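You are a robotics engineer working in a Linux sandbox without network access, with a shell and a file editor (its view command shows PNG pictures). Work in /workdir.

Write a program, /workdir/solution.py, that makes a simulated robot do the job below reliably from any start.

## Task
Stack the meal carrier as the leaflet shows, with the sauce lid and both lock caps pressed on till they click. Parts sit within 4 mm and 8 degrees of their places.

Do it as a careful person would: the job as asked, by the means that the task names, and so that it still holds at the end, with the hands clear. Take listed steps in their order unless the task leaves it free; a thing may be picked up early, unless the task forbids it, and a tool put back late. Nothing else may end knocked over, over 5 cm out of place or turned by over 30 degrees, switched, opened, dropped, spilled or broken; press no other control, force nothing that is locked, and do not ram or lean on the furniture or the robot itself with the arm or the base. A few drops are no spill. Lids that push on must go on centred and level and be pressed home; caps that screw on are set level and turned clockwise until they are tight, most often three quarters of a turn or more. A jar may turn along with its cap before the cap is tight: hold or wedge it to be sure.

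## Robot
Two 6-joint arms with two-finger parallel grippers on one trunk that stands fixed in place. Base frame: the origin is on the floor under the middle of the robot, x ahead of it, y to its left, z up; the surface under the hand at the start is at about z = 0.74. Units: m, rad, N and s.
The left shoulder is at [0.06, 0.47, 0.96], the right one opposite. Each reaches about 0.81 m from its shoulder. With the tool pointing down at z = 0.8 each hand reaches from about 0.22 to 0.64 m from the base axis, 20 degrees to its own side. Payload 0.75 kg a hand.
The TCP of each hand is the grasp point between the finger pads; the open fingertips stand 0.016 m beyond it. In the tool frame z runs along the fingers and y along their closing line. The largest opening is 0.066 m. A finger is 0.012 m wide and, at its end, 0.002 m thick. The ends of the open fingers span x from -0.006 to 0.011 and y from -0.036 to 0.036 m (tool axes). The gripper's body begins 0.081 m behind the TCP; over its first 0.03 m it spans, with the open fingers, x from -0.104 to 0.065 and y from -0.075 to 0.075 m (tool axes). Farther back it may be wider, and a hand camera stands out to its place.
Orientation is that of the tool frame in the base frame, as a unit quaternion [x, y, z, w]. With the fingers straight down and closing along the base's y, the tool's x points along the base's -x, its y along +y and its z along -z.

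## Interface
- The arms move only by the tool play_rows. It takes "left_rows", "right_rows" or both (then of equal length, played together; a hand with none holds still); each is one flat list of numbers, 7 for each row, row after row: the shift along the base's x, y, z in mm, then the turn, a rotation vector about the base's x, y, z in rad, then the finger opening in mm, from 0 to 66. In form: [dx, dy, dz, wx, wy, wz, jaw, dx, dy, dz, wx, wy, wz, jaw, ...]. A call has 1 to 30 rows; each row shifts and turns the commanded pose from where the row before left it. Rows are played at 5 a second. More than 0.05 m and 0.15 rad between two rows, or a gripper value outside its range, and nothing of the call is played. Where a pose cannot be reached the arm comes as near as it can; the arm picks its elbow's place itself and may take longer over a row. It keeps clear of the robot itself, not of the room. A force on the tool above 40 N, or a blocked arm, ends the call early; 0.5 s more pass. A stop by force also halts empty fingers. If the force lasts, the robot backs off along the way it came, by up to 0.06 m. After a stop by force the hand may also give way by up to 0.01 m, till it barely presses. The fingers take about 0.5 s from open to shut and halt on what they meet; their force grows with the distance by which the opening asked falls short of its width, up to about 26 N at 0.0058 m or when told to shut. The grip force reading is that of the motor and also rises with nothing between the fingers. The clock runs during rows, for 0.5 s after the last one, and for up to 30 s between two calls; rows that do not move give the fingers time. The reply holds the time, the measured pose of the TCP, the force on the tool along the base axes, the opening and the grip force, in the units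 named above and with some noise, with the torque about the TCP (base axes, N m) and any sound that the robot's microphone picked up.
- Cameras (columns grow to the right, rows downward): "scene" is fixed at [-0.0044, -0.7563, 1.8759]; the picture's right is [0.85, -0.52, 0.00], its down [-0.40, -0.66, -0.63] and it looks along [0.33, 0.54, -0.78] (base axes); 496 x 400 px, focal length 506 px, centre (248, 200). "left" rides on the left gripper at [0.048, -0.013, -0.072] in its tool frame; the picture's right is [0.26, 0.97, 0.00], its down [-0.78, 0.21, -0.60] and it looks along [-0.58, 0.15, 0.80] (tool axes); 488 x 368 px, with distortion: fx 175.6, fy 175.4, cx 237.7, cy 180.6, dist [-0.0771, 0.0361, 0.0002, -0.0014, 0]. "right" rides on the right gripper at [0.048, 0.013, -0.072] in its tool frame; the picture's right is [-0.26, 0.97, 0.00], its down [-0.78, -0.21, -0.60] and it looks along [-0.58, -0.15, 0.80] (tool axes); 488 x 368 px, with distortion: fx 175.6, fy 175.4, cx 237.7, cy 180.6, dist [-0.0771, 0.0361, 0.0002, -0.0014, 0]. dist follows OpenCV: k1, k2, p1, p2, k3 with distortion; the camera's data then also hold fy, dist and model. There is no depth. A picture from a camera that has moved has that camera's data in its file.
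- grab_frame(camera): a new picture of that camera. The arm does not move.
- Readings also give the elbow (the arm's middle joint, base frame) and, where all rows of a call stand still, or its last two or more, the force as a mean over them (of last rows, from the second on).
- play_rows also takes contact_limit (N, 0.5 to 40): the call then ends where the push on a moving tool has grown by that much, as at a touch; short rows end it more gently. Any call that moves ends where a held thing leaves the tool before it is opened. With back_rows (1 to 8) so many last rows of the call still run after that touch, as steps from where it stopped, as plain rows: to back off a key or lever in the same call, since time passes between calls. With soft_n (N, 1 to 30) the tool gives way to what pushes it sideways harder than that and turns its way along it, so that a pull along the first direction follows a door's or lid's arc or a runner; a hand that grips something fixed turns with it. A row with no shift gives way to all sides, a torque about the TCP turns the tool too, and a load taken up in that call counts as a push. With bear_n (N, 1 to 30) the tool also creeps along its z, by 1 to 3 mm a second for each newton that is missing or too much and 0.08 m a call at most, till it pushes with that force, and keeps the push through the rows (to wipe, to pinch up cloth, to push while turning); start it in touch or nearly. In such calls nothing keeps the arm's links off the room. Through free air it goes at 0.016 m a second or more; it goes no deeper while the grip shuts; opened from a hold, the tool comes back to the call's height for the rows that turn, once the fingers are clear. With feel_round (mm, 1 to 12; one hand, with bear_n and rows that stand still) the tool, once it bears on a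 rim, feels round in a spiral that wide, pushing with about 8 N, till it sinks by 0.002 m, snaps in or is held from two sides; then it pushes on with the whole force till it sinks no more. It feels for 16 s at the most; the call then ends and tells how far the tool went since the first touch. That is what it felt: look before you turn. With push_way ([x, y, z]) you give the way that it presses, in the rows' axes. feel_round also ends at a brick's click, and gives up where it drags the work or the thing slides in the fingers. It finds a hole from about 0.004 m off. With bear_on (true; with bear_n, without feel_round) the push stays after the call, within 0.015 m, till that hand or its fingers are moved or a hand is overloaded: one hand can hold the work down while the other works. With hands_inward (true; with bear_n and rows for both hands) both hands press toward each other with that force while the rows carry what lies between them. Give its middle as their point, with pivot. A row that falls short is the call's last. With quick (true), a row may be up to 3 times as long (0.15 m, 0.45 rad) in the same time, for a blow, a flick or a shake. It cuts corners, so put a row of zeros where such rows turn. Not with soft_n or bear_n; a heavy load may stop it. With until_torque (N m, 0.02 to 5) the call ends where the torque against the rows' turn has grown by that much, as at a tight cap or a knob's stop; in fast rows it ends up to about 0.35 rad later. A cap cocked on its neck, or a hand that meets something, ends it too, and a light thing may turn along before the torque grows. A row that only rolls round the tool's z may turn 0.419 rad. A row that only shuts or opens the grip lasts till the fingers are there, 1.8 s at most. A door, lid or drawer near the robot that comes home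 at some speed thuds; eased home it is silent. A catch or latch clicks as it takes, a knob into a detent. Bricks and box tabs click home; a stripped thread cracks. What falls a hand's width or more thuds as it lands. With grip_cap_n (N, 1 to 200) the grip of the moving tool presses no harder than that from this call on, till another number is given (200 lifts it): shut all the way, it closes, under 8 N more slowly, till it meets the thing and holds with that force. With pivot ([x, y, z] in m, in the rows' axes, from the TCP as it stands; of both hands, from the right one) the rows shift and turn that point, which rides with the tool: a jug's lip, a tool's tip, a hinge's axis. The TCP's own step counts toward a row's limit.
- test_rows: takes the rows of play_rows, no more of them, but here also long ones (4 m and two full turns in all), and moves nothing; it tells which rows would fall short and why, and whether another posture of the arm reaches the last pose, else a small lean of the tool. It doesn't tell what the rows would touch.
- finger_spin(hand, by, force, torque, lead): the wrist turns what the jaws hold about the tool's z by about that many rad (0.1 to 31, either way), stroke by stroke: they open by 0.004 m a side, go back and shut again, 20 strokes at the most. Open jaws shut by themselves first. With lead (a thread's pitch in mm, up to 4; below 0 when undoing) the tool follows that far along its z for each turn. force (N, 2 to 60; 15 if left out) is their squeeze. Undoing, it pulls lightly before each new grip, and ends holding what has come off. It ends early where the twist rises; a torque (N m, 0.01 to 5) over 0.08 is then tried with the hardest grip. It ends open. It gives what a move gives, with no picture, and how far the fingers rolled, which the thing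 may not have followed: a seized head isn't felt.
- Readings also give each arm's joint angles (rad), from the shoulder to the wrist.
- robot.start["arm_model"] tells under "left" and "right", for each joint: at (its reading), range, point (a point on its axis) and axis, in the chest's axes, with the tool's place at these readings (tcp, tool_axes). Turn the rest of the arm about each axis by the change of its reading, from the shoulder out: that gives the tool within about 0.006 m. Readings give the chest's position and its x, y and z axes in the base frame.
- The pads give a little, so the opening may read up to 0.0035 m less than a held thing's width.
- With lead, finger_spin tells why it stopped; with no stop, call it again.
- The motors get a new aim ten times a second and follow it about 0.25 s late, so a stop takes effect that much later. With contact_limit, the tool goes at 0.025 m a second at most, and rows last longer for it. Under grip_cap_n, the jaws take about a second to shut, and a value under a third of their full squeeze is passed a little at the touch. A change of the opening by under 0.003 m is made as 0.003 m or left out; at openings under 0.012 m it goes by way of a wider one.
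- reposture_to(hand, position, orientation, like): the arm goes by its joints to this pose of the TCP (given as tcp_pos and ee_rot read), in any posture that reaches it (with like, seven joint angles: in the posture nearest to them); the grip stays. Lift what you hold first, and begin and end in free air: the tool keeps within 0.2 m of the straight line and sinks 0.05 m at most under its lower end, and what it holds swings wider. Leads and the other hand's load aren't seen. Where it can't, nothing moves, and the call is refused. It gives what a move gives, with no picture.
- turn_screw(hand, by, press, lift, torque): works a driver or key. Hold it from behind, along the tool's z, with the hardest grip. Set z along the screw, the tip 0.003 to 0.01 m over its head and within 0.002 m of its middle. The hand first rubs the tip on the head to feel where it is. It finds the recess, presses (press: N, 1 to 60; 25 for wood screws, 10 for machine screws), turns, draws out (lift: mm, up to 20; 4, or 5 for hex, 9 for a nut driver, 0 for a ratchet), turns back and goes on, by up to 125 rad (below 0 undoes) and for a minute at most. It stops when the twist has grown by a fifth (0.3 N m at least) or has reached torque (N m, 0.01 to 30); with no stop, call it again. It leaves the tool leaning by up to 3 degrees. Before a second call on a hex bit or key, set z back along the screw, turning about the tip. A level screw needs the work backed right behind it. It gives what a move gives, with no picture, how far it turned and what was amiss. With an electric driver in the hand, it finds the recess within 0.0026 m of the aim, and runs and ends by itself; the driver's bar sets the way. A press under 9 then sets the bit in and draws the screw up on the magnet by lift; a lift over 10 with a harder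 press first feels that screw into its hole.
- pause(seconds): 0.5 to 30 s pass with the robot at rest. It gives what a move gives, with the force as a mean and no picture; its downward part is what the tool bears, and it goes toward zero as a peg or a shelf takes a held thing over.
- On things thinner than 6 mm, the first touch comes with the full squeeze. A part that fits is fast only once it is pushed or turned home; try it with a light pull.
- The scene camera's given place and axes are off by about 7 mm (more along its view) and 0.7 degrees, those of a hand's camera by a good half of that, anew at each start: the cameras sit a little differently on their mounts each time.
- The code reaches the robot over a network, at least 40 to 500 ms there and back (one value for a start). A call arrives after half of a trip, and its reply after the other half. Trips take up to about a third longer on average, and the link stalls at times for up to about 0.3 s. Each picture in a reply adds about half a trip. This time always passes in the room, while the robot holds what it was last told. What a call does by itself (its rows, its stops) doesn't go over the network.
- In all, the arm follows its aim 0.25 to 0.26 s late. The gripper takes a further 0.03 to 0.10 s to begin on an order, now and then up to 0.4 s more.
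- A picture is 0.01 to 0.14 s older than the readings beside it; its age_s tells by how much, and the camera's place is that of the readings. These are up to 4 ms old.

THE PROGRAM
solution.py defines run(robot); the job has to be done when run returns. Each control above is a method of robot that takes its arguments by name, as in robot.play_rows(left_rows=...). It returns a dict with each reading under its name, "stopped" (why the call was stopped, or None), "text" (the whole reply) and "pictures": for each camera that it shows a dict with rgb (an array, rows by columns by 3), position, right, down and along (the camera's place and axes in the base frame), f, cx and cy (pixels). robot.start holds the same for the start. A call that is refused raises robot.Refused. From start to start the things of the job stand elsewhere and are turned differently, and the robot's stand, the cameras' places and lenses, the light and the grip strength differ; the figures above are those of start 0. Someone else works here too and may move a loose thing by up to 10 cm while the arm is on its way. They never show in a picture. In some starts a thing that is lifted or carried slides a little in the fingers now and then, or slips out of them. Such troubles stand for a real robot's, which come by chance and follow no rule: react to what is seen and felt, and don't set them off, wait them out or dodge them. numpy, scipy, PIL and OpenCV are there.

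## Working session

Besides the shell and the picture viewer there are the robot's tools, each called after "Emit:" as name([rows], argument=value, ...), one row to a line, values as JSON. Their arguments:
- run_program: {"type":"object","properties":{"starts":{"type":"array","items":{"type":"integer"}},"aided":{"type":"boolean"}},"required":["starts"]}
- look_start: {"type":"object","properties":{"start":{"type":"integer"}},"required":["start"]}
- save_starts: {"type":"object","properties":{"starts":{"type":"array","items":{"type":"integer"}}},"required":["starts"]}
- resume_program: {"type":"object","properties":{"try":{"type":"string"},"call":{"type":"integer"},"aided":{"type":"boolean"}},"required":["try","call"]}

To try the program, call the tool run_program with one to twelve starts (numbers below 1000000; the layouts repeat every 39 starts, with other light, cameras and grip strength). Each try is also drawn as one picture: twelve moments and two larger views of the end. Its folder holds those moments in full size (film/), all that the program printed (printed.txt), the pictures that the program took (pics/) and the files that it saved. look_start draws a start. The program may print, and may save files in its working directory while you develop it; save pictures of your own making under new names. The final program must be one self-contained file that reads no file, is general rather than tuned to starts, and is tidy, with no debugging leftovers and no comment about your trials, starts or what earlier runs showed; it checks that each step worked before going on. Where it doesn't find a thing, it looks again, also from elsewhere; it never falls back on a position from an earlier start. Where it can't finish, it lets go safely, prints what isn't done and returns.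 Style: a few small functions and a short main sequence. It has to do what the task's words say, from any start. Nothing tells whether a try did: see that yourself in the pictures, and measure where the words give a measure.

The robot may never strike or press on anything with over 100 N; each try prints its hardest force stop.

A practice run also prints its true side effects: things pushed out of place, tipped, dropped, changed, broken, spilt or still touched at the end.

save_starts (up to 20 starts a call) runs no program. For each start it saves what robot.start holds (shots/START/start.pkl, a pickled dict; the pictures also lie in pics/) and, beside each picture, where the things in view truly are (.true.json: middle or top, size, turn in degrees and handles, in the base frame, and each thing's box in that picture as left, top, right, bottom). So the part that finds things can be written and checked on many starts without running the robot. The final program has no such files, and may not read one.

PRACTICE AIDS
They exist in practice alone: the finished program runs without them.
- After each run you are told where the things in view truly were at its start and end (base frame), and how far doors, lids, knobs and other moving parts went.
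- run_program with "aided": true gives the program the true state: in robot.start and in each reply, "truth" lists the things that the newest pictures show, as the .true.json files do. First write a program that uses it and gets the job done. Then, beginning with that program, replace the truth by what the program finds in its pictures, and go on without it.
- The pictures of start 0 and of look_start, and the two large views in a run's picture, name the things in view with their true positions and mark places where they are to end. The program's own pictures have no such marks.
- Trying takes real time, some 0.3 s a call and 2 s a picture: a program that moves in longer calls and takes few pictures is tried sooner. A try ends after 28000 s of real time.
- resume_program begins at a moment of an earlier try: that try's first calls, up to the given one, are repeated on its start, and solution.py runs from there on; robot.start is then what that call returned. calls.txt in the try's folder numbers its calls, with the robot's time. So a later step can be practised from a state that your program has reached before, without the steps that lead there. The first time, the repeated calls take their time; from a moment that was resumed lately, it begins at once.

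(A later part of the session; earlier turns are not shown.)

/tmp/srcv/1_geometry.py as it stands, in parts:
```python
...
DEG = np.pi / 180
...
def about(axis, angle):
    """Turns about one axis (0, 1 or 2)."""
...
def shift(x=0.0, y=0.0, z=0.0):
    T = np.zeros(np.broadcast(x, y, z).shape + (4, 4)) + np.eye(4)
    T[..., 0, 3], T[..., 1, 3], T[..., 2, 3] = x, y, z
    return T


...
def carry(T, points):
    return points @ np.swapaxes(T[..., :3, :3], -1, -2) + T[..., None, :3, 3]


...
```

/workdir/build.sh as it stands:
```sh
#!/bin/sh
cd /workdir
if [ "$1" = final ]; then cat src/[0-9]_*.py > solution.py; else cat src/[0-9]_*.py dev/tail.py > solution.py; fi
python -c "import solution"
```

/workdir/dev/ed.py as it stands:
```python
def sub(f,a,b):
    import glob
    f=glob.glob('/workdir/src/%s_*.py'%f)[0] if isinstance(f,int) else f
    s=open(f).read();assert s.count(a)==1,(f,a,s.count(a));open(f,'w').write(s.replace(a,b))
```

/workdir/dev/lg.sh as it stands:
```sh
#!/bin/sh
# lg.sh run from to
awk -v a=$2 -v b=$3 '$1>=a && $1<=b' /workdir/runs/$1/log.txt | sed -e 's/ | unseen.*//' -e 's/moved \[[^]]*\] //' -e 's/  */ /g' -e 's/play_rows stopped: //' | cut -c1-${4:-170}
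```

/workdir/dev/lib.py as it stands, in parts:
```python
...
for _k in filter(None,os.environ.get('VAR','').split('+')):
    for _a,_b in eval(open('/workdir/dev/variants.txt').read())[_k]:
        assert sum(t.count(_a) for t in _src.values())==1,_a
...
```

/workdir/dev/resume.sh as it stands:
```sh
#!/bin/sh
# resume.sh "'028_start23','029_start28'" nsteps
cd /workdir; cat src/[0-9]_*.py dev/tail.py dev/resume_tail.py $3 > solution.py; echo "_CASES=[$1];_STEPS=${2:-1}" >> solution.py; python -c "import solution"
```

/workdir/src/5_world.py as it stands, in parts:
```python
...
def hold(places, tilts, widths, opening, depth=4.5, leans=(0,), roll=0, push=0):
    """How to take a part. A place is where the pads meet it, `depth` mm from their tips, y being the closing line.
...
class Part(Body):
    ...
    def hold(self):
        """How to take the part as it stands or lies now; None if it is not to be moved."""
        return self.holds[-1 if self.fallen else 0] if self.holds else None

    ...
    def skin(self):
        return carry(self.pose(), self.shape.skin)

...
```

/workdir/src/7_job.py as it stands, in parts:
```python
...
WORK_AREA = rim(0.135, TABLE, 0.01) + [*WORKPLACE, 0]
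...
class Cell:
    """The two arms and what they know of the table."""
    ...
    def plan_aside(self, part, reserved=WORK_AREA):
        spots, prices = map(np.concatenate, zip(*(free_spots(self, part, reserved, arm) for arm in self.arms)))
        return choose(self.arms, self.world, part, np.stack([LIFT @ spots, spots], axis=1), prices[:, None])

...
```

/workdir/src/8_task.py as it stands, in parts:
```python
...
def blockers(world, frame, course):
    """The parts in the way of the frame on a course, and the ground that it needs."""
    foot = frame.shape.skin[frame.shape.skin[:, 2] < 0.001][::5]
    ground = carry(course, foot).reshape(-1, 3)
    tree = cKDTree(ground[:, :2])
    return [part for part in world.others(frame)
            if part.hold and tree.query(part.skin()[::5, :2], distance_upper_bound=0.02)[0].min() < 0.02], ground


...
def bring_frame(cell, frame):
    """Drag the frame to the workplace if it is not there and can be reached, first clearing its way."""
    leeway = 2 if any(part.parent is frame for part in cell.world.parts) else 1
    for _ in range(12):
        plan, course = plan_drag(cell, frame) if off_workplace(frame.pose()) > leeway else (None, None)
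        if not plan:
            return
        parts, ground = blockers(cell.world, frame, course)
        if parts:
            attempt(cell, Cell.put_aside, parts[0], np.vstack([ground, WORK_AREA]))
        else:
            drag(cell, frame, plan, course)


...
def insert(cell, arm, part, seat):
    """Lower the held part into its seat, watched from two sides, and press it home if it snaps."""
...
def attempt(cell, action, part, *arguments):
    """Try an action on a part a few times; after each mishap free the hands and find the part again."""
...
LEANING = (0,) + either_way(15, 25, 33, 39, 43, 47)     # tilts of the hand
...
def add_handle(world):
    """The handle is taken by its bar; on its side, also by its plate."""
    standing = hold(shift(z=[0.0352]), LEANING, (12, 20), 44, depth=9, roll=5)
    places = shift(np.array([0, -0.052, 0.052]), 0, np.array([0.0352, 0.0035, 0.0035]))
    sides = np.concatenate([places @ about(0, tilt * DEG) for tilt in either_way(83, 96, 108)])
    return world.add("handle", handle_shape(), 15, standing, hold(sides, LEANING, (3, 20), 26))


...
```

```bash
cd /workdir && cp -r src old/src_v10 && python - <<'E'
import sys;sys.path.insert(0,'/workdir/dev')
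from ed import sub
sub(8,'''    """The parts in the way of the frame on a course, and the ground that it needs."""
    foot = frame.shape.skin[frame.shape.skin[:, 2] < 0.001][::5]
    ground = carry(course, foot).reshape(-1, 3)''','''    """The parts in the way of the frame on a course, and the ground that it needs."""
    foot = frame.shape.skin[frame.shape.skin[:, 2] < 0.001][::5]
    ground = carry(course[1:], foot).reshape(-1, 3)''')
sub(8,'''        if parts:
            attempt(cell, Cell.put_aside, parts[0], np.vstack([ground, WORK_AREA]))
        else:''','''        reserved = np.vstack([ground, WORK_AREA])
        movable = next((part for part in parts if cell.plan_aside(part, reserved)), None)
        if movable:
            attempt(cell, Cell.put_aside, movable, reserved)
        else:''')
sub(8,'''    """The handle is taken by its bar; on its side, also by its plate."""
    standing = hold(shift(z=[0.0352]), LEANING, (12, 20), 44, depth=9, roll=5)''','''    """The handle is taken by its round bar; on its side, also by its plate."""
    bar = shift(z=0.0352) @ about(0, np.array([0, -10, 10]) * DEG)
    standing = hold(bar, LEANING, (12, 20), 44, depth=9, roll=5)''')
E
dev/resume.sh "'037_start384'" 3
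```

```text
(no output)
```

Emit:
resume_program(try="037_start384", call=686, aided=true)

```text
start 384: the program ran to its end; ended at 1927 s after 136 calls; force stops 0; side effects: none; picture: runs/038_start384/film.png
truly, at the start (base frame, m): carrier frame middle [0.468, 0.141, 0.839], turned -96.0 degrees; blue carrier pot middle [0.316, 0.41, 0.767], turned -87.0 degrees; yellow carrier pot middle [0.541, 0.331, 0.767], turned 11.0 degrees; red carrier pot middle [0.503, 0.518, 0.767], turned -115.0 degrees; carrier lid middle [0.343, -0.05, 0.748], turned -88.0 degrees; carrier lid middle [0.54, -0.046, 0.748], turned 95.0 degrees; carrier lid middle [0.3, -0.271, 0.748], turned 21.0 degrees; pot divider middle [0.523, -0.228, 0.766], turned -91.0 degrees; sauce tub middle [0.631, 0.074, 0.754], turned -120.0 degrees; carrier handle middle [0.298, 0.145, 0.762], turned 135.0 degrees; sauce lid middle [0.652, -0.146, 0.745], turned -77.0 degrees; lock cap middle [0.411, -0.232, 0.759], turned -20.0 degrees; lock cap middle [0.66, -0.215, 0.75], turned 161.0 degrees; white pizza box lid middle [0.4, -0.626, 0.741], turned to 0.0 degrees (shut 90.0, open 0.0); white pizza box back wall middle [0.4, -0.731, 0.741], turned to -0.0 degrees (shut 90.0, open 0.0); white pizza box left lid wing middle [0.304, -0.622, 0.741], turned to 0.0 degrees (shut 90.0, open 0.0)
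truly, at the end (base frame, m): carrier frame middle [0.308, -0.008, 0.839], turned -153.0 degrees; blue carrier pot middle [0.309, -0.008, 0.772], turned 27.0 degrees; yellow carrier pot middle [0.309, -0.009, 0.829], turned 27.0 degrees; red carrier pot middle [0.309, -0.009, 0.886], turned -153.0 degrees; carrier lid middle [0.309, -0.009, 0.851], turned -153.0 degrees; carrier lid middle [0.309, -0.009, 0.908], turned 152.0 degrees; carrier lid middle [0.309, -0.008, 0.794], turned -42.0 degrees; carrier handle middle [0.308, -0.007, 0.938], turned -153.0 degrees; lock cap middle [0.245, -0.04, 0.935], turned -37.0 degrees; lock cap middle [0.372, 0.024, 0.935], turned 157.0 degrees; white pizza box lid flap middle [0.4, -0.525, 0.741], turned to 0.0 degrees (shut 90.0, open 0.0); white pizza box left lid wing middle [0.304, -0.622, 0.741], turned to 0.0 degrees (shut 90.0, open 0.0); white pizza box lid middle [0.4, -0.626, 0.741], turned to 0.0 degrees (shut 90.0, open 0.0); white pizza box right lid wing middle [0.495, -0.622, 0.741], turned to 0.0 degrees (shut 90.0, open 0.0); drying board middle [0.472, -0.227, 0.751], turned -92.0 degrees; white pizza box left back ear middle [0.294, -0.732, 0.741], turned to 0.0 degrees (shut 90.0, open 0.0)
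truly, parts that move: white pizza box lid turns from 90 (shut) to 0 (open) degrees: 0 at the start, 0 to 0 on the way, 0 at the end; white pizza box back wall turns from 90 (shut) to 0 (open) degrees: -0 at the start, -0 to -0 on the way, -0 at the end; white pizza box left lid wing turns from 90 (shut) to 0 (open) degrees: 0 at the start, 0 to 0 on the way, 0 at the end; white pizza box left back ear turns from 90 (shut) to 0 (open) degrees: 0 at the start, 0 to 0 on the way, 0 at the end; white pizza box lid flap turns from 90 (shut) to 0 (open) degrees: 0 at the start, 0 to 0 on the way, 0 at the end; white pizza box right lid wing turns from 90 (shut) to 0 (open) degrees: 0 at the start, 0 to 0 on the way, 0 at the end
handle: resumed
```

```bash
cd /workdir; dev/lg.sh 038_start384 0 70 170 | head -50; grep -c snap runs/038_start384/log.txt
```

```text
 0 0.0 resumed 037_start384 685 681
 0 0.0 !! handle: resumed
 2 1691.1 look l q0.08 w72 handle err[5.4 -44.0 45.9] y-29.8 t0/0 true[480 464] foot740
 4 1696.2 press 1 [-0.3 1.7 -1.6] [0.2 0.1 -0.1]
 4 1696.2 release
 7 1699.6 look l q0.10 w155 handle err[3.9 -44.1 0.0] y-30.0 t0/0 true[480 464] foot740
 7 1699.6 find handle
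 11 1708.2 search handle 0.56 [484 468 740] t0
 16 1727.3 search handle 0.58 [483 469 740] t0
 16 1727.3 find handle
 20 1740.4 search handle 0.51 [482 468 740] t0 0.14 [570 634 740] t0
 20 1740.4 STACK handle
 20 1740.4 pick handle left tilt 10
 22 1749.3 look l q0.51 w157 handle err[2.9 5.9 -0.0] y-0.2 t0/0 true[480 464] foot740
 24 1752.1 look l q0.54 w155 handle err[2.4 6.1 -0.0] y-0.2 t0/0 true[480 464] foot740
 26 1754.5 look l q0.61 w114 handle err[2.1 6.3 -0.0] y-0.2 t0/0 true[480 464] foot740
 28 1757.0 home [0.8 1.0 0.8] [0.0 0.0 -0.2]
 29 1758.4 width 17.1
 31 1760.2 look l q0.51 w85 handle err[2.0 5.3 0.7] y-0.2 t1/0 true[480 463] foot779
 33 1764.6 look r unseen handle err[1.9 5.3 0.1] y-0.1 t0/1 true[481 464] foot781 | q0.51 frame err[6.2 2.3 -0.4] y-0.1 t0/0 true[308 -8] foot740
 36 1770.2 look l q0.59 w84 handle err[4.6 1.6 0.3] y-0.4 t1/2 true[313 -9] foot953 | q0.31 frame err[6.1 2.3 -0.4] y-0.1 t0/0 true[308 -8] foot740
 37 1770.2 look r q0.59 w157 handle err[5.0 1.9 0.4] y-0.4 t1/2 true[313 -9] foot953 | q0.48 frame err[6.2 2.4 -0.4] y0.0 t0/0 true[308 -8] foot740
 40 1773.9 look l q0.61 w85 handle err[4.6 1.6 0.3] y0.2 t0/0 true[311 -7] foot943 | q0.38 frame err[6.1 2.4 -0.4] y0.0 t0/0 true[308 -8] foot740
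 41 1773.9 look r q0.51 w152 handle err[4.8 1.7 0.6] y0.2 t0/0 true[311 -7] foot944 | q0.47 frame err[6.0 2.5 -0.4] y-0.0 t0/0 true[308 -8] foot740
 43 1777.2 home [-0.2 0.2 0.1] [0.1 -0.1 -0.0]
 45 1781.8 press 2 [1.7 -0.6 -1.0] [0.0 -0.0 0.3]
 46 1781.8 look l q0.61 w79 handle err[4.1 2.0 -0.2] y-0.2 t1/0 true[308 -7] foot916 | q0.43 frame err[5.8 1.8 -0.4] y-0.2 t0/0 true[308 -7] foot740
 47 1781.8 look r q0.51 w135 handle err[4.2 2.4 0.7] y-0.2 t0/0 true[308 -7] foot916 | q0.52 frame err[5.5 1.9 -0.4] y-0.1 t0/0 true[308 -7] foot740
 48 1785.1 press 0 [1.3 -0.3 -0.4] [0.0 0.2 0.1]
 48 1785.1 release
 51 1788.4 look l q0.50 w151 handle err[4.9 2.7 0.0] y0.2 t0/0 true[308 -7] foot916 | q0.36 frame err[5.4 2.9 -0.4] y-0.0 t0/0 true[308 -8] foot740
 52 1788.4 look r q0.52 w141 handle err[4.9 2.6 0.2] y0.2 t0/0 true[308 -7] foot916 | q0.43 frame err[5.5 2.8 -0.4] y-0.0 t0/0 true[308 -8] foot740
 52 1788.4 STACK lock cap
 52 1788.4 find lock cap
 57 1801.5 search lock cap 0.51 [665 -213 740] t0
 57 1801.5 pick lock cap right tilt 25
 59 1807.9 look r q0.73 w45 lock cap err[7.3 2.7 0.4] y0.0 t0/0 true[660 -215] foot740
 61 1811.3 look r q0.79 w53 lock cap err[7.6 2.9 0.3] y0.0 t0/0 true[660 -215] foot740
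 63 1813.8 look r q0.83 w54 lock cap err[7.4 2.7 0.3] y0.0 t0/0 true[660 -215] foot740
 66 1817.2 home [0.9 -0.3 -0.7] [0.3 -0.6 -0.1]
 67 1818.7 width 18.6
 69 1820.5 look r q0.78 w29 lock cap err[6.0 3.2 -0.3] y0.0 t0/0 true[664 -215] foot781
2
```

```bash
cd /workdir && ./build.sh final && awk 'length>120' solution.py | wc -l && grep -n "print\|open(\|pickle\|truth" solution.py; python -m pyflakes solution.py 2>&1 | head; sed -n 1,30p solution.py; (timeout 100 python dev/plan.py "[33]" & timeout 100 python dev/plan.py "[21]"; wait)
```

```text
0
1802:            print(f"{part.name}: {trouble}")
1876:        print(f"Stopped: {trouble}. Not stacked: {', '.join(part.name for part, _ in steps)}.")
python3.13: No module named pyflakes
"""Stack the meal carrier as its leaflet shows.

The parts are found by laying their known outlines over the pictures of the two hand cameras.
One Kalman filter holds the places of the parts together with the arms' own errors, so every
picture also calibrates the arm that took it. Poses are 4 x 4 matrices, in metres.
"""
import contextlib
import functools
from collections import namedtuple

import cv2
import numpy as np
from scipy.linalg import block_diag
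from scipy.sparse.csgraph import dijkstra
from scipy.spatial import ConvexHull, cKDTree
from scipy.spatial.transform import Rotation

MM = 0.001
DEG = np.pi / 180
TABLE = 0.74
DICE = np.random.default_rng(0)


# ---------------------------------------------------------------- poses

def pose(position=(0, 0, 0), turn=(0, 0, 0)):
    """Poses from positions and rotation vectors; both may be arrays."""
    position, turn = np.broadcast_arrays(np.asarray(position, float), np.asarray(turn, float))
    T = np.zeros(turn.shape[:-1] + (4, 4))
    T[..., :3, :3] = Rotation.from_rotvec(turn.reshape(-1, 3).copy()).as_matrix().reshape(turn.shape + (3,))
21 ( han:l15 ) fra:r45 pot:l12 div:r15 lid:r25 pot:l0 st:r0 sl:r0 lid:r0 pot:l0 lid:r15 han:l15 cap:r15 cap:r15 sim 611 pics 165 cpu 34
33 ( lid:l15 ) ( han:l0 ) fra:l45 pot:l25 div:r15 lid:l25 pot:l0 ( st:l33 ) st:l0 ( sl:r33 ) sl:r0 lid:r25 pot:l0 lid:r15 han:l15 cap:r0 cap:r25 sim 694 pics 183 cpu 55
```

Emit:
run_program(starts=[390,391,392,393,394,395,396,397,398])

```text
start 390: the program ran to its end; ended at 1067 s after 556 calls; force stops 0; side effects: none; picture: runs/039_start390/film.png
truly, at the start (base frame, m): carrier frame middle [0.535, 0.021, 0.839], turned 15.0 degrees; blue carrier pot middle [0.328, 0.234, 0.767], turned -77.0 degrees; yellow carrier pot middle [0.535, 0.221, 0.767], turned -124.0 degrees; red carrier pot middle [0.518, 0.421, 0.767], turned 176.0 degrees; carrier lid middle [0.312, -0.123, 0.748], turned -87.0 degrees; carrier lid middle [0.579, -0.147, 0.748], turned 0.0 degrees; carrier lid middle [0.325, -0.267, 0.748], turned 3.0 degrees; pot divider middle [0.604, -0.317, 0.766], turned -60.0 degrees; sauce tub middle [0.318, -0.412, 0.754], turned 56.0 degrees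; carrier handle middle [0.364, 0.036, 0.762], turned -65.0 degrees; sauce lid middle [0.539, -0.292, 0.754], turned 122.0 degrees; lock cap middle [0.481, -0.113, 0.75], turned -116.0 degrees; lock cap middle [0.396, -0.422, 0.75], turned 42.0 degrees; drying board middle [0.56, -0.341, 0.751], turned -60.0 degrees
truly, at the end (base frame, m): carrier frame middle [0.322, 0.015, 0.839], turned 2.0 degrees; blue carrier pot middle [0.323, 0.014, 0.772], turned 2.0 degrees; yellow carrier pot middle [0.322, 0.015, 0.829], turned -178.0 degrees; red carrier pot middle [0.322, 0.014, 0.886], turned -179.0 degrees; carrier lid middle [0.322, 0.015, 0.851], turned -145.0 degrees; carrier lid middle [0.323, 0.015, 0.794], turned 90.0 degrees; carrier lid middle [0.322, 0.013, 0.908], turned 169.0 degrees; carrier handle middle [0.322, 0.014, 0.938], turned -178.0 degrees; lock cap middle [0.393, 0.017, 0.935], turned -99.0 degrees; lock cap middle [0.251, 0.013, 0.935], turned -30.0 degrees; white pizza box lid flap middle [0.4, -0.625, 0.741], turned to 0.0 degrees (shut 90.0, open 0.0); drying board middle [0.563, -0.34, 0.751], turned -61.0 degrees; white pizza box left lid wing middle [0.304, -0.722, 0.741], turned to 0.0 degrees (shut 90.0, open 0.0); white pizza box lid middle [0.4, -0.726, 0.741], turned to 0.0 degrees (shut 90.0, open 0.0)
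truly, parts that move: white pizza box lid flap turns from 90 (shut) to 0 (open) degrees: 0 at the start, 0 to 0 on the way, 0 at the end; white pizza box left lid wing turns from 90 (shut) to 0 (open) degrees: 0 at the start, 0 to 0 on the way, 0 at the end; white pizza box right lid wing turns from 90 (shut) to 0 (open) degrees: 0 at the start, 0 to 0 on the way, 0 at the end; white pizza box lid turns from 90 (shut) to 0 (open) degrees: 0 at the start, 0 to 0 on the way, 0 at the end
lid: it slipped out of the fingers

start 391: the program ran to its end; ended at 1039 s after 557 calls; force stops 0; side effects: none; picture: runs/039_start391/film.png
truly, at the start (base frame, m): carrier frame middle [0.533, 0.036, 0.839], turned -172.0 degrees; blue carrier pot middle [0.386, 0.286, 0.767], turned 174.0 degrees; yellow carrier pot middle [0.592, 0.227, 0.767], turned 25.0 degrees; red carrier pot middle [0.528, 0.466, 0.767], turned 28.0 degrees; carrier lid middle [0.332, -0.136, 0.748], turned -92.0 degrees; carrier lid middle [0.607, -0.143, 0.748], turned -61.0 degrees; carrier lid middle [0.397, -0.35, 0.748], turned -103.0 degrees; pot divider middle [0.627, -0.326, 0.766], turned -89.0 degrees; sauce tub middle [0.588, -0.45, 0.754], turned 136.0 degrees; carrier handle middle [0.297, 0.056, 0.762], turned -100.0 degrees; sauce lid middle [0.377, -0.017, 0.745], turned 109.0 degrees; lock cap middle [0.557, -0.272, 0.759], turned -56.0 degrees; lock cap middle [0.678, -0.34, 0.749], turned -88.0 degrees; drying board middle [0.577, -0.327, 0.751], turned -89.0 degrees
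truly, at the end (base frame, m): carrier frame middle [0.316, 0.001, 0.839], turned -172.0 degrees; blue carrier pot middle [0.317, 0.0, 0.772], turned -172.0 degrees; yellow carrier pot middle [0.317, 0.0, 0.829], turned 8.0 degrees; red carrier pot middle [0.317, 0.002, 0.886], turned 7.0 degrees; carrier lid middle [0.318, 0.0, 0.794], turned -144.0 degrees; carrier lid middle [0.316, 0.001, 0.851], turned 37.0 degrees; carrier lid middle [0.317, 0.002, 0.908], turned 83.0 degrees; carrier handle middle [0.316, 0.0, 0.938], turned -172.0 degrees; lock cap middle [0.387, 0.011, 0.935], turned -79.0 degrees; lock cap middle [0.246, -0.009, 0.935], turned -110.0 degrees; white pizza box lid flap middle [0.45, -0.625, 0.741], turned to 0.0 degrees (shut 90.0, open 0.0); white pizza box left lid wing middle [0.354, -0.722, 0.741], turned to 0.0 degrees (shut 90.0, open 0.0); drying board middle [0.577, -0.327, 0.751], turned -89.0 degrees
truly, parts that move: white pizza box lid flap turns from 90 (shut) to 0 (open) degrees: 0 at the start, 0 to 0 on the way, 0 at the end; white pizza box left lid wing turns from 90 (shut) to 0 (open) degrees: 0 at the start, 0 to 0 on the way, 0 at the end; white pizza box right lid wing turns from 90 (shut) to 0 (open) degrees: 0 at the start, 0 to 0 on the way, 0 at the end; white pizza box lid turns from 90 (shut) to 0 (open) degrees: 0 at the start, 0 to 0 on the way, 0 at the end

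start 392: the program ran to its end; ended at 970 s after 526 calls; force stops 0; side effects: none; picture: runs/039_start392/film.png
truly, at the start (base frame, m): carrier frame middle [0.537, -0.059, 0.839], turned -175.0 degrees; blue carrier pot middle [0.348, 0.15, 0.767], turned 3.0 degrees; yellow carrier pot middle [0.542, 0.156, 0.767], turned 180.0 degrees; red carrier pot middle [0.426, 0.316, 0.767], turned 25.0 degrees; carrier lid middle [0.32, -0.232, 0.748], turned 26.0 degrees; carrier lid middle [0.49, -0.235, 0.748], turned -90.0 degrees; carrier lid middle [0.282, -0.411, 0.748], turned -96.0 degrees; pot divider middle [0.523, -0.437, 0.766], turned -92.0 degrees; sauce tub middle [0.677, -0.251, 0.754], turned 92.0 degrees; carrier handle middle [0.341, -0.039, 0.762], turned 126.0 degrees; sauce lid middle [0.597, -0.306, 0.745], turned 114.0 degrees; lock cap middle [0.519, -0.568, 0.75], turned -122.0 degrees; lock cap middle [0.522, -0.322, 0.75], turned 106.0 degrees; drying board middle [0.473, -0.435, 0.751], turned -92.0 degrees
truly, at the end (base frame, m): carrier frame middle [0.316, 0.008, 0.839], turned 162.0 degrees; blue carrier pot middle [0.317, 0.007, 0.772], turned -18.0 degrees; yellow carrier pot middle [0.317, 0.007, 0.829], turned 162.0 degrees; red carrier pot middle [0.317, 0.007, 0.886], turned 162.0 degrees; carrier lid middle [0.317, 0.007, 0.794], turned -22.0 degrees; carrier lid middle [0.318, 0.008, 0.908], turned -123.0 degrees; carrier lid middle [0.317, 0.007, 0.851], turned -143.0 degrees; carrier handle middle [0.316, 0.007, 0.938], turned 162.0 degrees; lock cap middle [0.249, 0.03, 0.935], turned -2.0 degrees; lock cap middle [0.384, -0.014, 0.935], turned 161.0 degrees; drying board middle [0.472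, -0.435, 0.751], turned -92.0 degrees; white pizza box lid flap middle [0.4, -0.725, 0.741], turned to 0.0 degrees (shut 90.0, open 0.0)
truly, parts that move: white pizza box lid flap turns from 90 (shut) to 0 (open) degrees: 0 at the start, 0 to 0 on the way, 0 at the end; white pizza box right lid wing turns from 90 (shut) to 0 (open) degrees: 0 at the start, 0 to 0 on the way, 0 at the end; white pizza box left lid wing turns from 90 (shut) to 0 (open) degrees: 0 at the start, 0 to 0 on the way, 0 at the end; white pizza box lid turns from 90 (shut) to 0 (open) degrees: 0 at the start, 0 to 0 on the way, 0 at the end

start 393: the program ran to its end; ended at 1109 s after 611 calls; force stops 0; side effects: none; picture: runs/039_start393/film.png
truly, at the start (base frame, m): carrier frame middle [0.489, 0.124, 0.839], turned -176.0 degrees; blue carrier pot middle [0.353, 0.352, 0.767], turned 59.0 degrees; yellow carrier pot middle [0.564, 0.359, 0.767], turned 93.0 degrees; red carrier pot middle [0.362, 0.542, 0.767], turned 169.0 degrees; carrier lid middle [0.351, -0.029, 0.748], turned -96.0 degrees; carrier lid middle [0.503, -0.02, 0.748], turned -89.0 degrees; carrier lid middle [0.317, -0.248, 0.748], turned -91.0 degrees; pot divider middle [0.538, -0.201, 0.766], turned -86.0 degrees; sauce tub middle [0.475, -0.122, 0.761], turned -87.0 degrees; carrier handle middle [0.317, 0.135, 0.762], turned -78.0 degrees; sauce lid middle [0.614, -0.061, 0.745], turned -37.0 degrees; lock cap middle [0.495, -0.386, 0.75], turned -64.0 degrees; drying board middle [0.488, -0.204, 0.751], turned -86.0 degrees; meal carrier leaflet middle [0.768, 0.12, 0.873], turned -89.0 degrees
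truly, at the end (base frame, m): carrier frame middle [0.318, 0.019, 0.839], turned -134.0 degrees; blue carrier pot middle [0.319, 0.018, 0.772], turned -134.0 degrees; yellow carrier pot middle [0.318, 0.019, 0.829], turned 45.0 degrees; red carrier pot middle [0.318, 0.019, 0.886], turned -134.0 degrees; carrier lid middle [0.319, 0.019, 0.794], turned 84.0 degrees; carrier lid middle [0.318, 0.02, 0.908], turned 16.0 degrees; carrier lid middle [0.318, 0.02, 0.851], turned -136.0 degrees; carrier handle middle [0.319, 0.018, 0.938], turned 46.0 degrees; lock cap middle [0.268, -0.032, 0.935], turned -93.0 degrees; lock cap middle [0.368, 0.069, 0.935], turned -22.0 degrees; white pizza box lid flap middle [0.4, -0.525, 0.741], turned to 0.0 degrees (shut 90.0, open 0.0); white pizza box left lid wing middle [0.304, -0.622, 0.741], turned to 0.0 degrees (shut 90.0, open 0.0); white pizza box lid middle [0.4, -0.625, 0.741], turned to 0.0 degrees (shut 90.0, open 0.0); white pizza box right lid wing middle [0.496, -0.622, 0.741], turned to 0.0 degrees (shut 90.0, open 0.0); drying board middle [0.488, -0.204, 0.751], turned -86.0 degrees; white pizza box left back ear middle [0.295, -0.731, 0.741], turned to 0.0 degrees (shut 90.0, open 0.0)
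truly, parts that move: white pizza box lid flap turns from 90 (shut) to 0 (open) degrees: 0 at the start, 0 to 0 on the way, 0 at the end; white pizza box left lid wing turns from 90 (shut) to 0 (open) degrees: 0 at the start, 0 to 0 on the way, 0 at the end; white pizza box lid turns from 90 (shut) to 0 (open) degrees: 0 at the start, 0 to 0 on the way, 0 at the end; white pizza box right lid wing turns from 90 (shut) to 0 (open) degrees: 0 at the start, 0 to 0 on the way, 0 at the end; white pizza box back wall turns from 90 (shut) to 0 (open) degrees: -0 at the start, -0 to -0 on the way, -0 at the end; white pizza box left back ear turns from 90 (shut) to 0 (open) degrees: 0 at the start, 0 to 0 on the way, 0 at the end

start 394: the program ran to its end; ended at 1044 s after 555 calls; force stops 0; side effects: none; picture: runs/039_start394/film.png
truly, at the start (base frame, m): carrier frame middle [0.487, -0.078, 0.839], turned -74.0 degrees; blue carrier pot middle [0.333, 0.13, 0.767], turned -81.0 degrees; yellow carrier pot middle [0.554, 0.139, 0.767], turned -170.0 degrees; red carrier pot middle [0.4, 0.351, 0.767], turned 86.0 degrees; carrier lid middle [0.322, -0.232, 0.748], turned -88.0 degrees; carrier lid middle [0.464, -0.256, 0.748], turned -178.0 degrees; carrier lid middle [0.315, -0.397, 0.748], turned -92.0 degrees; pot divider middle [0.535, -0.41, 0.766], turned -90.0 degrees; sauce tub middle [0.7, -0.37, 0.754], turned -106.0 degrees; carrier handle middle [0.291, -0.07, 0.762], turned 114.0 degrees; sauce lid middle [0.58, -0.225, 0.745], turned 150.0 degrees; lock cap middle [0.62, -0.344, 0.75], turned 163.0 degrees; lock cap middle [0.349, -0.537, 0.75], turned -135.0 degrees; drying board middle [0.485, -0.41, 0.751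], turned -90.0 degrees
truly, at the end (base frame, m): carrier frame middle [0.312, 0.002, 0.839], turned -27.0 degrees; blue carrier pot middle [0.313, 0.002, 0.772], turned 153.0 degrees; yellow carrier pot middle [0.312, 0.001, 0.829], turned 153.0 degrees; red carrier pot middle [0.311, 0.002, 0.886], turned 153.0 degrees; carrier lid middle [0.312, 0.002, 0.794], turned -161.0 degrees; carrier lid middle [0.311, 0.003, 0.908], turned 169.0 degrees; carrier lid middle [0.312, 0.002, 0.851], turned 61.0 degrees; carrier handle middle [0.312, 0.002, 0.938], turned 153.0 degrees; lock cap middle [0.375, -0.03, 0.935], turned -90.0 degrees; lock cap middle [0.249, 0.034, 0.935], turned -160.0 degrees; drying board middle [0.484, -0.41, 0.751], turned -90.0 degrees; white pizza box lid flap middle [0.4, -0.725, 0.741], turned to 0.0 degrees (shut 90.0, open 0.0)
truly, parts that move: white pizza box lid flap turns from 90 (shut) to 0 (open) degrees: 0 at the start, 0 to 0 on the way, 0 at the end; white pizza box right lid wing turns from 90 (shut) to 0 (open) degrees: 0 at the start, 0 to 0 on the way, 0 at the end; white pizza box left lid wing turns from 90 (shut) to 0 (open) degrees: 0 at the start, 0 to 0 on the way, 0 at the end; white pizza box lid turns from 90 (shut) to 0 (open) degrees: 0 at the start, 0 to 0 on the way, 0 at the end

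start 395: the program ran to its end; ended at 747 s after 364 calls; force stops 0; side effects: none; picture: runs/039_start395/film.png
truly, at the start (base frame, m): carrier frame middle [0.567, -0.061, 0.839], turned 93.0 degrees; blue carrier pot middle [0.324, 0.129, 0.767], turned -84.0 degrees; yellow carrier pot middle [0.565, 0.13, 0.767], turned -88.0 degrees; red carrier pot middle [0.326, 0.333, 0.767], turned 114.0 degrees; carrier lid middle [0.311, -0.228, 0.748], turned -83.0 degrees; carrier lid middle [0.5, -0.228, 0.748], turned -84.0 degrees; carrier lid middle [0.287, -0.435, 0.748], turned -89.0 degrees; pot divider middle [0.535, -0.41, 0.766], turned -90.0 degrees; sauce tub middle [0.391, -0.439, 0.759], turned -111.0 degrees; carrier handle middle [0.29, -0.065, 0.762], turned -72.0 degrees; sauce lid middle [0.622, -0.352, 0.745], turned 136.0 degrees; lock cap middle [0.391, 0.013, 0.75], turned 96.0 degrees; lock cap middle [0.591, -0.438, 0.75], turned -155.0 degrees; drying board middle [0.485, -0.41, 0.751], turned -90.0 degrees; white pizza box lid flap middle [0.4, -0.725, 0.741], turned to 0.0 degrees (shut 90.0, open 0.0); meal carrier leaflet middle [0.766, -0.062, 0.873], turned -94.0 degrees
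truly, at the end (base frame, m): carrier frame middle [0.319, 0.009, 0.839], turned 168.0 degrees; blue carrier pot middle [0.319, 0.008, 0.772], turned 168.0 degrees; yellow carrier pot middle [0.319, 0.008, 0.829], turned 168.0 degrees; red carrier pot middle [0.326, 0.333, 0.767], turned 114.0 degrees; carrier lid middle [0.32, 0.008, 0.794], turned -138.0 degrees; carrier lid middle [0.5, -0.228, 0.748], turned -84.0 degrees; carrier lid middle [0.287, -0.435, 0.748], turned -89.0 degrees; sauce tub middle [0.39, -0.439, 0.759], turned -111.0 degrees; carrier handle middle [0.379, 0.195, 0.762], turned 0.0 degrees; sauce lid middle [0.622, -0.352, 0.745], turned 136.0 degrees; lock cap middle [0.591, -0.438, 0.75], turned -155.0 degrees; drying board middle [0.484, -0.41, 0.751], turned -90.0 degrees; white pizza box lid flap middle [0.4, -0.725, 0.741], turned to 0.0 degrees (shut 90.0, open 0.0)
truly, parts that move: white pizza box lid flap turns from 90 (shut) to 0 (open) degrees: 0 at the start, 0 to 0 on the way, 0 at the end; white pizza box right lid wing turns from 90 (shut) to 0 (open) degrees: 0 at the start, 0 to 0 on the way, 0 at the end; white pizza box lid turns from 90 (shut) to 0 (open) degrees: 0 at the start, 0 to 0 on the way, 0 at the end; white pizza box left lid wing turns from 90 (shut) to 0 (open) degrees: 0 at the start, 0 to 0 on the way, 0 at the end
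sauce tub: it is not where it was
sauce tub: the sauce tub is nowhere to be seen
sauce tub: the sauce tub is nowhere to be seen
sauce tub: the sauce tub is nowhere to be seen
sauce tub: the sauce tub is nowhere to be seen
Stopped: gave up on the sauce tub. Not stacked: sauce tub, sauce lid, lid, red pot, lid, handle, lock cap, lock cap.

start 396: the program ran to its end; ended at 1472 s after 693 calls; force stops 0; side effects: none; picture: runs/039_start396/film.png
truly, at the start (base frame, m): carrier frame middle [0.497, -0.049, 0.839], turned -89.0 degrees; blue carrier pot middle [0.45, 0.163, 0.767], turned -95.0 degrees; yellow carrier pot middle [0.604, 0.178, 0.767], turned 85.0 degrees; red carrier pot middle [0.458, 0.362, 0.767], turned -11.0 degrees; carrier lid middle [0.355, -0.218, 0.748], turned -78.0 degrees; carrier lid middle [0.638, -0.036, 0.748], turned -179.0 degrees; carrier lid middle [0.334, -0.373, 0.748], turned -177.0 degrees; pot divider middle [0.664, -0.353, 0.766], turned -93.0 degrees; sauce tub middle [0.548, -0.484, 0.754], turned 134.0 degrees; carrier handle middle [0.331, 0.046, 0.762], turned 76.0 degrees; sauce lid middle [0.586, -0.187, 0.745], turned 31.0 degrees; lock cap middle [0.481, -0.312, 0.75], turned -100.0 degrees; lock cap middle [0.461, -0.371, 0.75], turned 125.0 degrees
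truly, at the end (base frame, m): carrier frame middle [0.323, 0.004, 0.839], turned -18.0 degrees; blue carrier pot middle [0.324, 0.004, 0.772], turned -18.0 degrees; yellow carrier pot middle [0.324, 0.003, 0.829], turned -18.0 degrees; red carrier pot middle [0.324, 0.004, 0.886], turned 162.0 degrees; carrier lid middle [0.323, 0.003, 0.851], turned 55.0 degrees; carrier lid middle [0.324, 0.004, 0.908], turned -119.0 degrees; carrier lid middle [0.325, 0.005, 0.794], turned -128.0 degrees; carrier handle middle [0.323, 0.004, 0.938], turned 162.0 degrees; lock cap middle [0.391, -0.018, 0.935], turned -27.0 degrees; lock cap middle [0.256, 0.026, 0.935], turned -119.0 degrees; white pizza box lid flap middle [0.45, -0.675, 0.741], turned to 0.0 degrees (shut 90.0, open 0.0)
truly, parts that move: white pizza box lid flap turns from 90 (shut) to 0 (open) degrees: 0 at the start, 0 to 0 on the way, 0 at the end; white pizza box lid turns from 90 (shut) to 0 (open) degrees: 0 at the start, 0 to 0 on the way, 0 at the end; white pizza box right lid wing turns from 90 (shut) to 0 (open) degrees: 0 at the start, 0 to 0 on the way, 0 at the end; white pizza box left lid wing turns from 90 (shut) to 0 (open) degrees: 0 at the start, 0 to 0 on the way, 0 at the end
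blue pot: it slipped out of the fingers
lid: it slipped out of the fingers
lid: it is not where it was
lid: it is not where it was
lid: the frame is not where it was
yellow pot: it slipped out of the fingers
yellow pot: it slipped out of the fingers
yellow pot: it slipped out of the fingers

start 397: the program ran to its end; ended at 939 s after 557 calls; force stops 0; side effects: none; picture: runs/039_start397/film.png
truly, at the start (base frame, m): carrier frame middle [0.547, -0.054, 0.839], turned 72.0 degrees; blue carrier pot middle [0.337, 0.145, 0.767], turned 83.0 degrees; yellow carrier pot middle [0.548, 0.151, 0.767], turned -101.0 degrees; red carrier pot middle [0.392, 0.338, 0.767], turned 175.0 degrees; carrier lid middle [0.342, -0.258, 0.748], turned -96.0 degrees; carrier lid middle [0.515, -0.255, 0.748], turned -3.0 degrees; carrier lid middle [0.357, -0.421, 0.748], turned 106.0 degrees; pot divider middle [0.585, -0.41, 0.766], turned -90.0 degrees; sauce tub middle [0.654, -0.413, 0.754], turned -16.0 degrees; carrier handle middle [0.357, -0.077, 0.762], turned -62.0 degrees; sauce lid middle [0.547, -0.54, 0.745], turned -16.0 degrees; lock cap middle [0.549, -0.409, 0.759], turned 87.0 degrees; lock cap middle [0.662, -0.321, 0.75], turned -112.0 degrees; drying board middle [0.535, -0.41, 0.751], turned -90.0 degrees
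truly, at the end (base frame, m): carrier frame middle [0.319, 0.011, 0.839], turned 159.0 degrees; blue carrier pot middle [0.321, 0.01, 0.772], turned -21.0 degrees; yellow carrier pot middle [0.32, 0.012, 0.829], turned 159.0 degrees; red carrier pot middle [0.321, 0.011, 0.886], turned -21.0 degrees; carrier lid middle [0.321, 0.012, 0.851], turned -163.0 degrees; carrier lid middle [0.321, 0.011, 0.908], turned 82.0 degrees; carrier lid middle [0.321, 0.011, 0.794], turned 70.0 degrees; carrier handle middle [0.319, 0.011, 0.938], turned 159.0 degrees; lock cap middle [0.386, -0.015, 0.935], turned 129.0 degrees; lock cap middle [0.253, 0.036, 0.935], turned -88.0 degrees; drying board middle [0.533, -0.41, 0.751], turned -90.0 degrees
truly, parts that move: white pizza box lid flap turns from 90 (shut) to 0 (open) degrees: 0 at the start, 0 to 0 on the way, 0 at the end; white pizza box right lid wing turns from 90 (shut) to 0 (open) degrees: 0 at the start, 0 to 0 on the way, 0 at the end; white pizza box lid turns from 90 (shut) to 0 (open) degrees: 0 at the start, 0 to 0 on the way, 0 at the end; white pizza box left lid wing turns from 90 (shut) to 0 (open) degrees: 0 at the start, 0 to 0 on the way, 0 at the end
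blue pot: it is not where it was

start 398: the program ran to its end; ended at 982 s after 550 calls; force stops 0; side effects: none; picture: runs/039_start398/film.png
truly, at the start (base frame, m): carrier frame middle [0.485, -0.086, 0.839], turned -88.0 degrees; blue carrier pot middle [0.312, 0.136, 0.767], turned 87.0 degrees; yellow carrier pot middle [0.515, 0.09, 0.767], turned 9.0 degrees; red carrier pot middle [0.525, 0.302, 0.767], turned 0.0 degrees; carrier lid middle [0.302, -0.223, 0.748], turned -89.0 degrees; carrier lid middle [0.561, -0.259, 0.748], turned 178.0 degrees; carrier lid middle [0.299, -0.371, 0.748], turned -93.0 degrees; pot divider middle [0.535, -0.41, 0.766], turned -90.0 degrees; sauce tub middle [0.482, -0.428, 0.763], turned 18.0 degrees; carrier handle middle [0.362, -0.051, 0.762], turned -72.0 degrees; sauce lid middle [0.336, -0.52, 0.745], turned 140.0 degrees; lock cap middle [0.458, -0.527, 0.75], turned 41.0 degrees; lock cap middle [0.695, -0.286, 0.75], turned -151.0 degrees; drying board middle [0.485, -0.41, 0.751], turned -90.0 degrees; meal carrier leaflet middle [0.744, -0.04, 0.873], turned -90.0 degrees
truly, at the end (base frame, m): carrier frame middle [0.318, 0.012, 0.839], turned -35.0 degrees; blue carrier pot middle [0.318, 0.011, 0.772], turned 145.0 degrees; yellow carrier pot middle [0.318, 0.012, 0.829], turned -35.0 degrees; red carrier pot middle [0.318, 0.011, 0.886], turned -35.0 degrees; carrier lid middle [0.319, 0.012, 0.851], turned -169.0 degrees; carrier lid middle [0.318, 0.01, 0.908], turned -127.0 degrees; carrier lid middle [0.318, 0.012, 0.794], turned 50.0 degrees; carrier handle middle [0.319, 0.013, 0.938], turned 145.0 degrees; lock cap middle [0.26, 0.053, 0.935], turned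 -40.0 degrees; lock cap middle [0.376, -0.029, 0.935], turned -97.0 degrees; drying board middle [0.483, -0.41, 0.751], turned -90.0 degrees; white pizza box lid flap middle [0.4, -0.725, 0.741], turned to 0.0 degrees (shut 90.0, open 0.0)
truly, parts that move: white pizza box lid flap turns from 90 (shut) to 0 (open) degrees: 0 at the start, 0 to 0 on the way, 0 at the end; white pizza box right lid wing turns from 90 (shut) to 0 (open) degrees: 0 at the start, 0 to 0 on the way, 0 at the end; white pizza box left lid wing turns from 90 (shut) to 0 (open) degrees: 0 at the start, 0 to 0 on the way, 0 at the end; white pizza box lid turns from 90 (shut) to 0 (open) degrees: 0 at the start, 0 to 0 on the way, 0 at the end
lid: it is not where it was
```

```bash
cd /workdir; ls runs/039_start395; ls runs/039_start395/pics | wc -l; ls runs/039_start395/pics | tail -4; sed -n 225,262p runs/039_start395/calls.txt | cut -c1-200; f=$(ls runs/039_start395/pics/*.json | tail -1); cat $f | head -c 700; echo; sed -n 140,267p src/5_world.py
```

```text
calls.txt
film
film.png
pics
printed.txt
solution.py
290
406_left.json
406_left.png
408_left.json
408_left.png
225 378.7 s play_rows
226 379.6 s play_rows
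227 381.4 s play_rows
228 383.4 s play_rows
229 383.5 s grab_frame
230 388.1 s play_rows
231 388.2 s grab_frame
232 393.5 s play_rows
233 394.5 s play_rows
234 394.6 s grab_frame
235 395.1 s grab_frame
236 396.4 s play_rows
237 398.6 s play_rows
238 398.7 s grab_frame
239 399.2 s grab_frame
240 400.4 s play_rows
241 401.4 s play_rows
242 403.2 s play_rows
243 405.2 s play_rows
244 405.2 s grab_frame
245 405.8 s grab_frame
246 409.9 s play_rows
247 411.9 s play_rows
248 413.9 s play_rows
249 415.2 s play_rows
250 417.0 s play_rows
251 417.1 s grab_frame
252 417.4 s grab_frame
253 421.0 s play_rows
254 425.7 s play_rows
255 425.7 s grab_frame
256 428.2 s play_rows
257 428.2 s grab_frame
258 447.7 s play_rows
259 447.8 s grab_frame
260 450.6 s play_rows
261 450.7 s grab_frame
262 453.0 s play_rows
{"position": [0.3013, 0.2592, 0.8827], "right": [-0.9551, 0.2548, -0.1509], "down": [-0.0171, 0.4612, 0.8871], "along": [0.2956, 0.8499, -0.4362], "f": 175.6, "cx": 237.7, "cy": 180.6, "fy": 175.4, "dist": [-0.0771, 0.0361, 0.0002, -0.0014, 0], "model": "radial", "age_s": 0.04}
        """The best poses near the given ones, by random search; with few views it is thorough and gives several."""
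        def ranked(poses, scale, count, fineness=1.5):
            poses = poses[np.arange(count) % len(poses)]
            places = shift(*poses[:, :3, 3].T)
            poses = places @ twist(DICE.normal(size=(count, 6)) * sigma * scale) @ inv(places) @ poses
            return poses[np.argsort(-sum(view.score(edges, shape.spots, inv(view.pose) @ poses, fineness)
                                         for view in views))]

        edges, thorough = shape.edges[::len(shape.edges) // 100 + 1], len(views) < 3
        poses = ranked(poses, 1.3, 3000) if thorough else ranked(poses, 1, 240, 3)
        for _ in range(3 if thorough else 1):
            if len(poses):
                best = ranked(ranked(poses[:1 if thorough else 6], 0.55, 240)[:6], 0.25, 240)[0]
                yield best
                poses = poses[size(carry(poses, edges[::9, :3]) - carry(best, edges[::9, :3])).mean(1) > 0.005]

    def matches(self, shape, views, T, screens):
        """For each view that shows the shape at about the pose T: the view, the match, and the pose in its camera."""
        for view in views:
            edges, spots = view.visible(shape, T, screens + [(shape, T)] + view.screens)
            if len(edges) > 10:
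                match = view.fit(edges, spots, inv(view.pose) @ T, np.diag(doubt(0.3, 0.5, 1, 1) ** 2))
                yield view, match, inv(view.pose) @ T @ twist(match.step)

    def rate(self, shape, views, T, screens):
        """The share of the shape's outline that the views bear out at the pose T; one view alone counts for less."""
        matches = [match for _, match, _ in self.matches(shape, views, T, screens)]
        share = sum(m.even * m.tint * m.weight for m in matches) / (12 + sum(m.weight for m in matches))
        return share if len(matches) > 1 else 0.7 * share

    def right_way_round(self, shape, views, T, screens):
        """The pose T of a lock cap, turned end for end if its bore shows at the wrong end."""
        evidence = [view.bore(S) - view.bore(S @ END_FOR_END) for view, _, S in self.matches(shape, views, T, screens)]
        return T if sum(evidence) + 0.03 * T[2, 2] > 0 else T @ END_FOR_END

    def rests(self, part, T):
        """The ways in which the part may rest near T: poses to start from, their spread and their odds."""
        turn = 0.003 / size(part.shape.edges[:, :2]).max() / DEG
        round_about = about(2, spread(0, 2 * np.pi, 3 * DEG))
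        upright = T @ round_about if part.name == "frame" else T[None]
        boarded = self.boarded(part, T[:3, 3] + rim(part.radius + 0.012, 0, 0.01)).mean()
        if boarded < 1:
            yield upright, part.doubt(0, turn, 2.5, 0), 1
        if boarded > 0.3:
            yield shift(z=0.009) @ upright, part.doubt(0, turn, 3.5, 0), 1
        if 0 < boarded < 1 and part.radius < 0.03 or T[2, 3] > TABLE and part.small:
            yield shift(z=0.005) @ upright, doubt(10, 0, 3, 2), 0.85
        if part.name == "lock cap":
            for height in [0] * int(boarded < 1) + [0.009] * int(boarded > 0.3):
                yield shift(z=0.0097 + height) @ T @ round_about @ LYING, doubt(0, 5, 3, 0), 0.95

    def guesses(self, part, shape, chart):
        """Where the part may be: on the table or, if it has been seen before, in a dish or still on the stack."""
        floors = [(functools.partial(self.vacant, part), 5, TABLE)]
        if part.known and part.small:
            floors += [(dish.covers, 1, dish.pose()[2, 3] + 0.0025) for dish in self.others(part) if dish.radius == DISH
                       and not any(other.radius == DISH and other.pose()[2, 3] > dish.pose()[2, 3] + 0.01
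                                   and dish.covers(other.pose()[None, :3, 3])[0] for other in self.others())]
        for floor in floors:
            for T in chart.candidates(shape, *floor):
                yield from self.rests(part, T)
        if part.known and part.name in TOPPLED:
            for T in chart.candidates(Shape(1).include(shape, TOPPLED[part.name]), *floors[0]):
                yield from self.rests(part, T @ TOPPLED[part.name])
        if part.parent:
            yield part.pose()[None], part.doubt(0.3, 0.3, 0.3, 0.3), 1.3
            yield part.pose()[None], part.doubt(5, 3, 2.5, 2.5), 0.9

    def search(self, part, chart):
        """Sightings of the part on the chart, one for each place, the best first."""
        results, shape, screens = [], self.assembly(part), self.screens(part)
        for poses, sigma, odds in self.guesses(part, shape, chart) if chart.views else ():
            views = [view for view in chart.views if view.covers(poses[0])]
            for T in self.polish(shape, views, poses, sigma) if views else ():
                T = self.right_way_round(shape, views, T, screens) if part.name == "lock cap" else T
                results.append((odds * self.rate(shape, views, T, screens), T))
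        twins = [other.pose()[:3, 3] for other in self.others(part) if other.name == part.name]
        results = [(rating, T) for rating, T in results
                   if all(size((T[:3, 3] - twin) * [1, 1, 0.4]) > 0.013 for twin in twins)]
        results.sort(key=lambda result: -result[0])
        return [Sighting(rating, T, chart.views) for i, (rating, T) in enumerate(results)
                if rating > 0.12 and all(size(T[:2, 3] - better[:2, 3]) > 0.03 for _, better in results[:i])]

    def enter(self, part, T):
        """Note that the part, with all that it carries, has been found at the pose T."""
        if part.shape.turns == 2 and T[:3, 0] @ part.pose()[:3, 0] < 0:
            T = T @ about(2, np.pi)
        part.reset(T, part.doubt(*(0.1, 2, 3, 0.3) if tilt_of(T) < 0.01 else (5, 5, 3, 3)))
        for other in self.parts:
            other.known |= other.rides_on(part)

    def calibrate(self, views):
        """A first calibration of both arms, on whatever pots and lids each picture shows."""
        start, parts, self.parts = self.belief.cov.copy(), self.parts, []
        for view in views:
            self.update(view, self.others(), 0.4)
            chart = Chart([view])
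            for shape in (lid_shape(), pot_shape()):
                for T in chart.candidates(shape, lambda cells: self.vacant(None, cells), 4, TABLE):
                    if size(T[:3, 3] - view.pose[:3, 3]) < 0.55 and self.vacant(None, T[None, :3, 3])[0]:
                        mark = self.add("mark", shape, 100)
                        mark.reset(T, doubt(0.1, 0, 15, 0.2))
                        mark.known = True
                        match = self.update(view, [mark], 0.5)[mark]
                        mark.known = bool(match and match.quality > 0.5)
                        if not mark.known:
                            self.belief.dismiss(self.parts.pop())
        self.replay(views, start)
        while self.parts:
            self.belief.dismiss(self.parts.pop())
        self.parts = parts

    def replay(self, views, start):
        """Go through the views again, starting from the present estimates but with the first doubts."""
        self.belief.cov[:] = 0
        self.belief.cov[:len(start), :len(start)] = start
        for part in self.others():
            part.loosen(part.doubt(0.1, 3, 5, 0.2) * (not part.parent))
        for view in views:
            view.place()
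            self.update(view, self.others())


DISH = 60 * MM                                    # the radius of pots and lids
LYING = about(0, 90 * DEG) @ shift(z=-0.0105)     # a lock cap on its side, about its middle
END_FOR_END = shift(z=0.021) @ about(1, np.pi)
TOPPLED = {"handle": shift(0, 0.02, 0.0124) @ about(0, 96 * DEG),
           "divider": shift(0, 0.017, 0.0016) @ about(0, 90 * DEG)}
```

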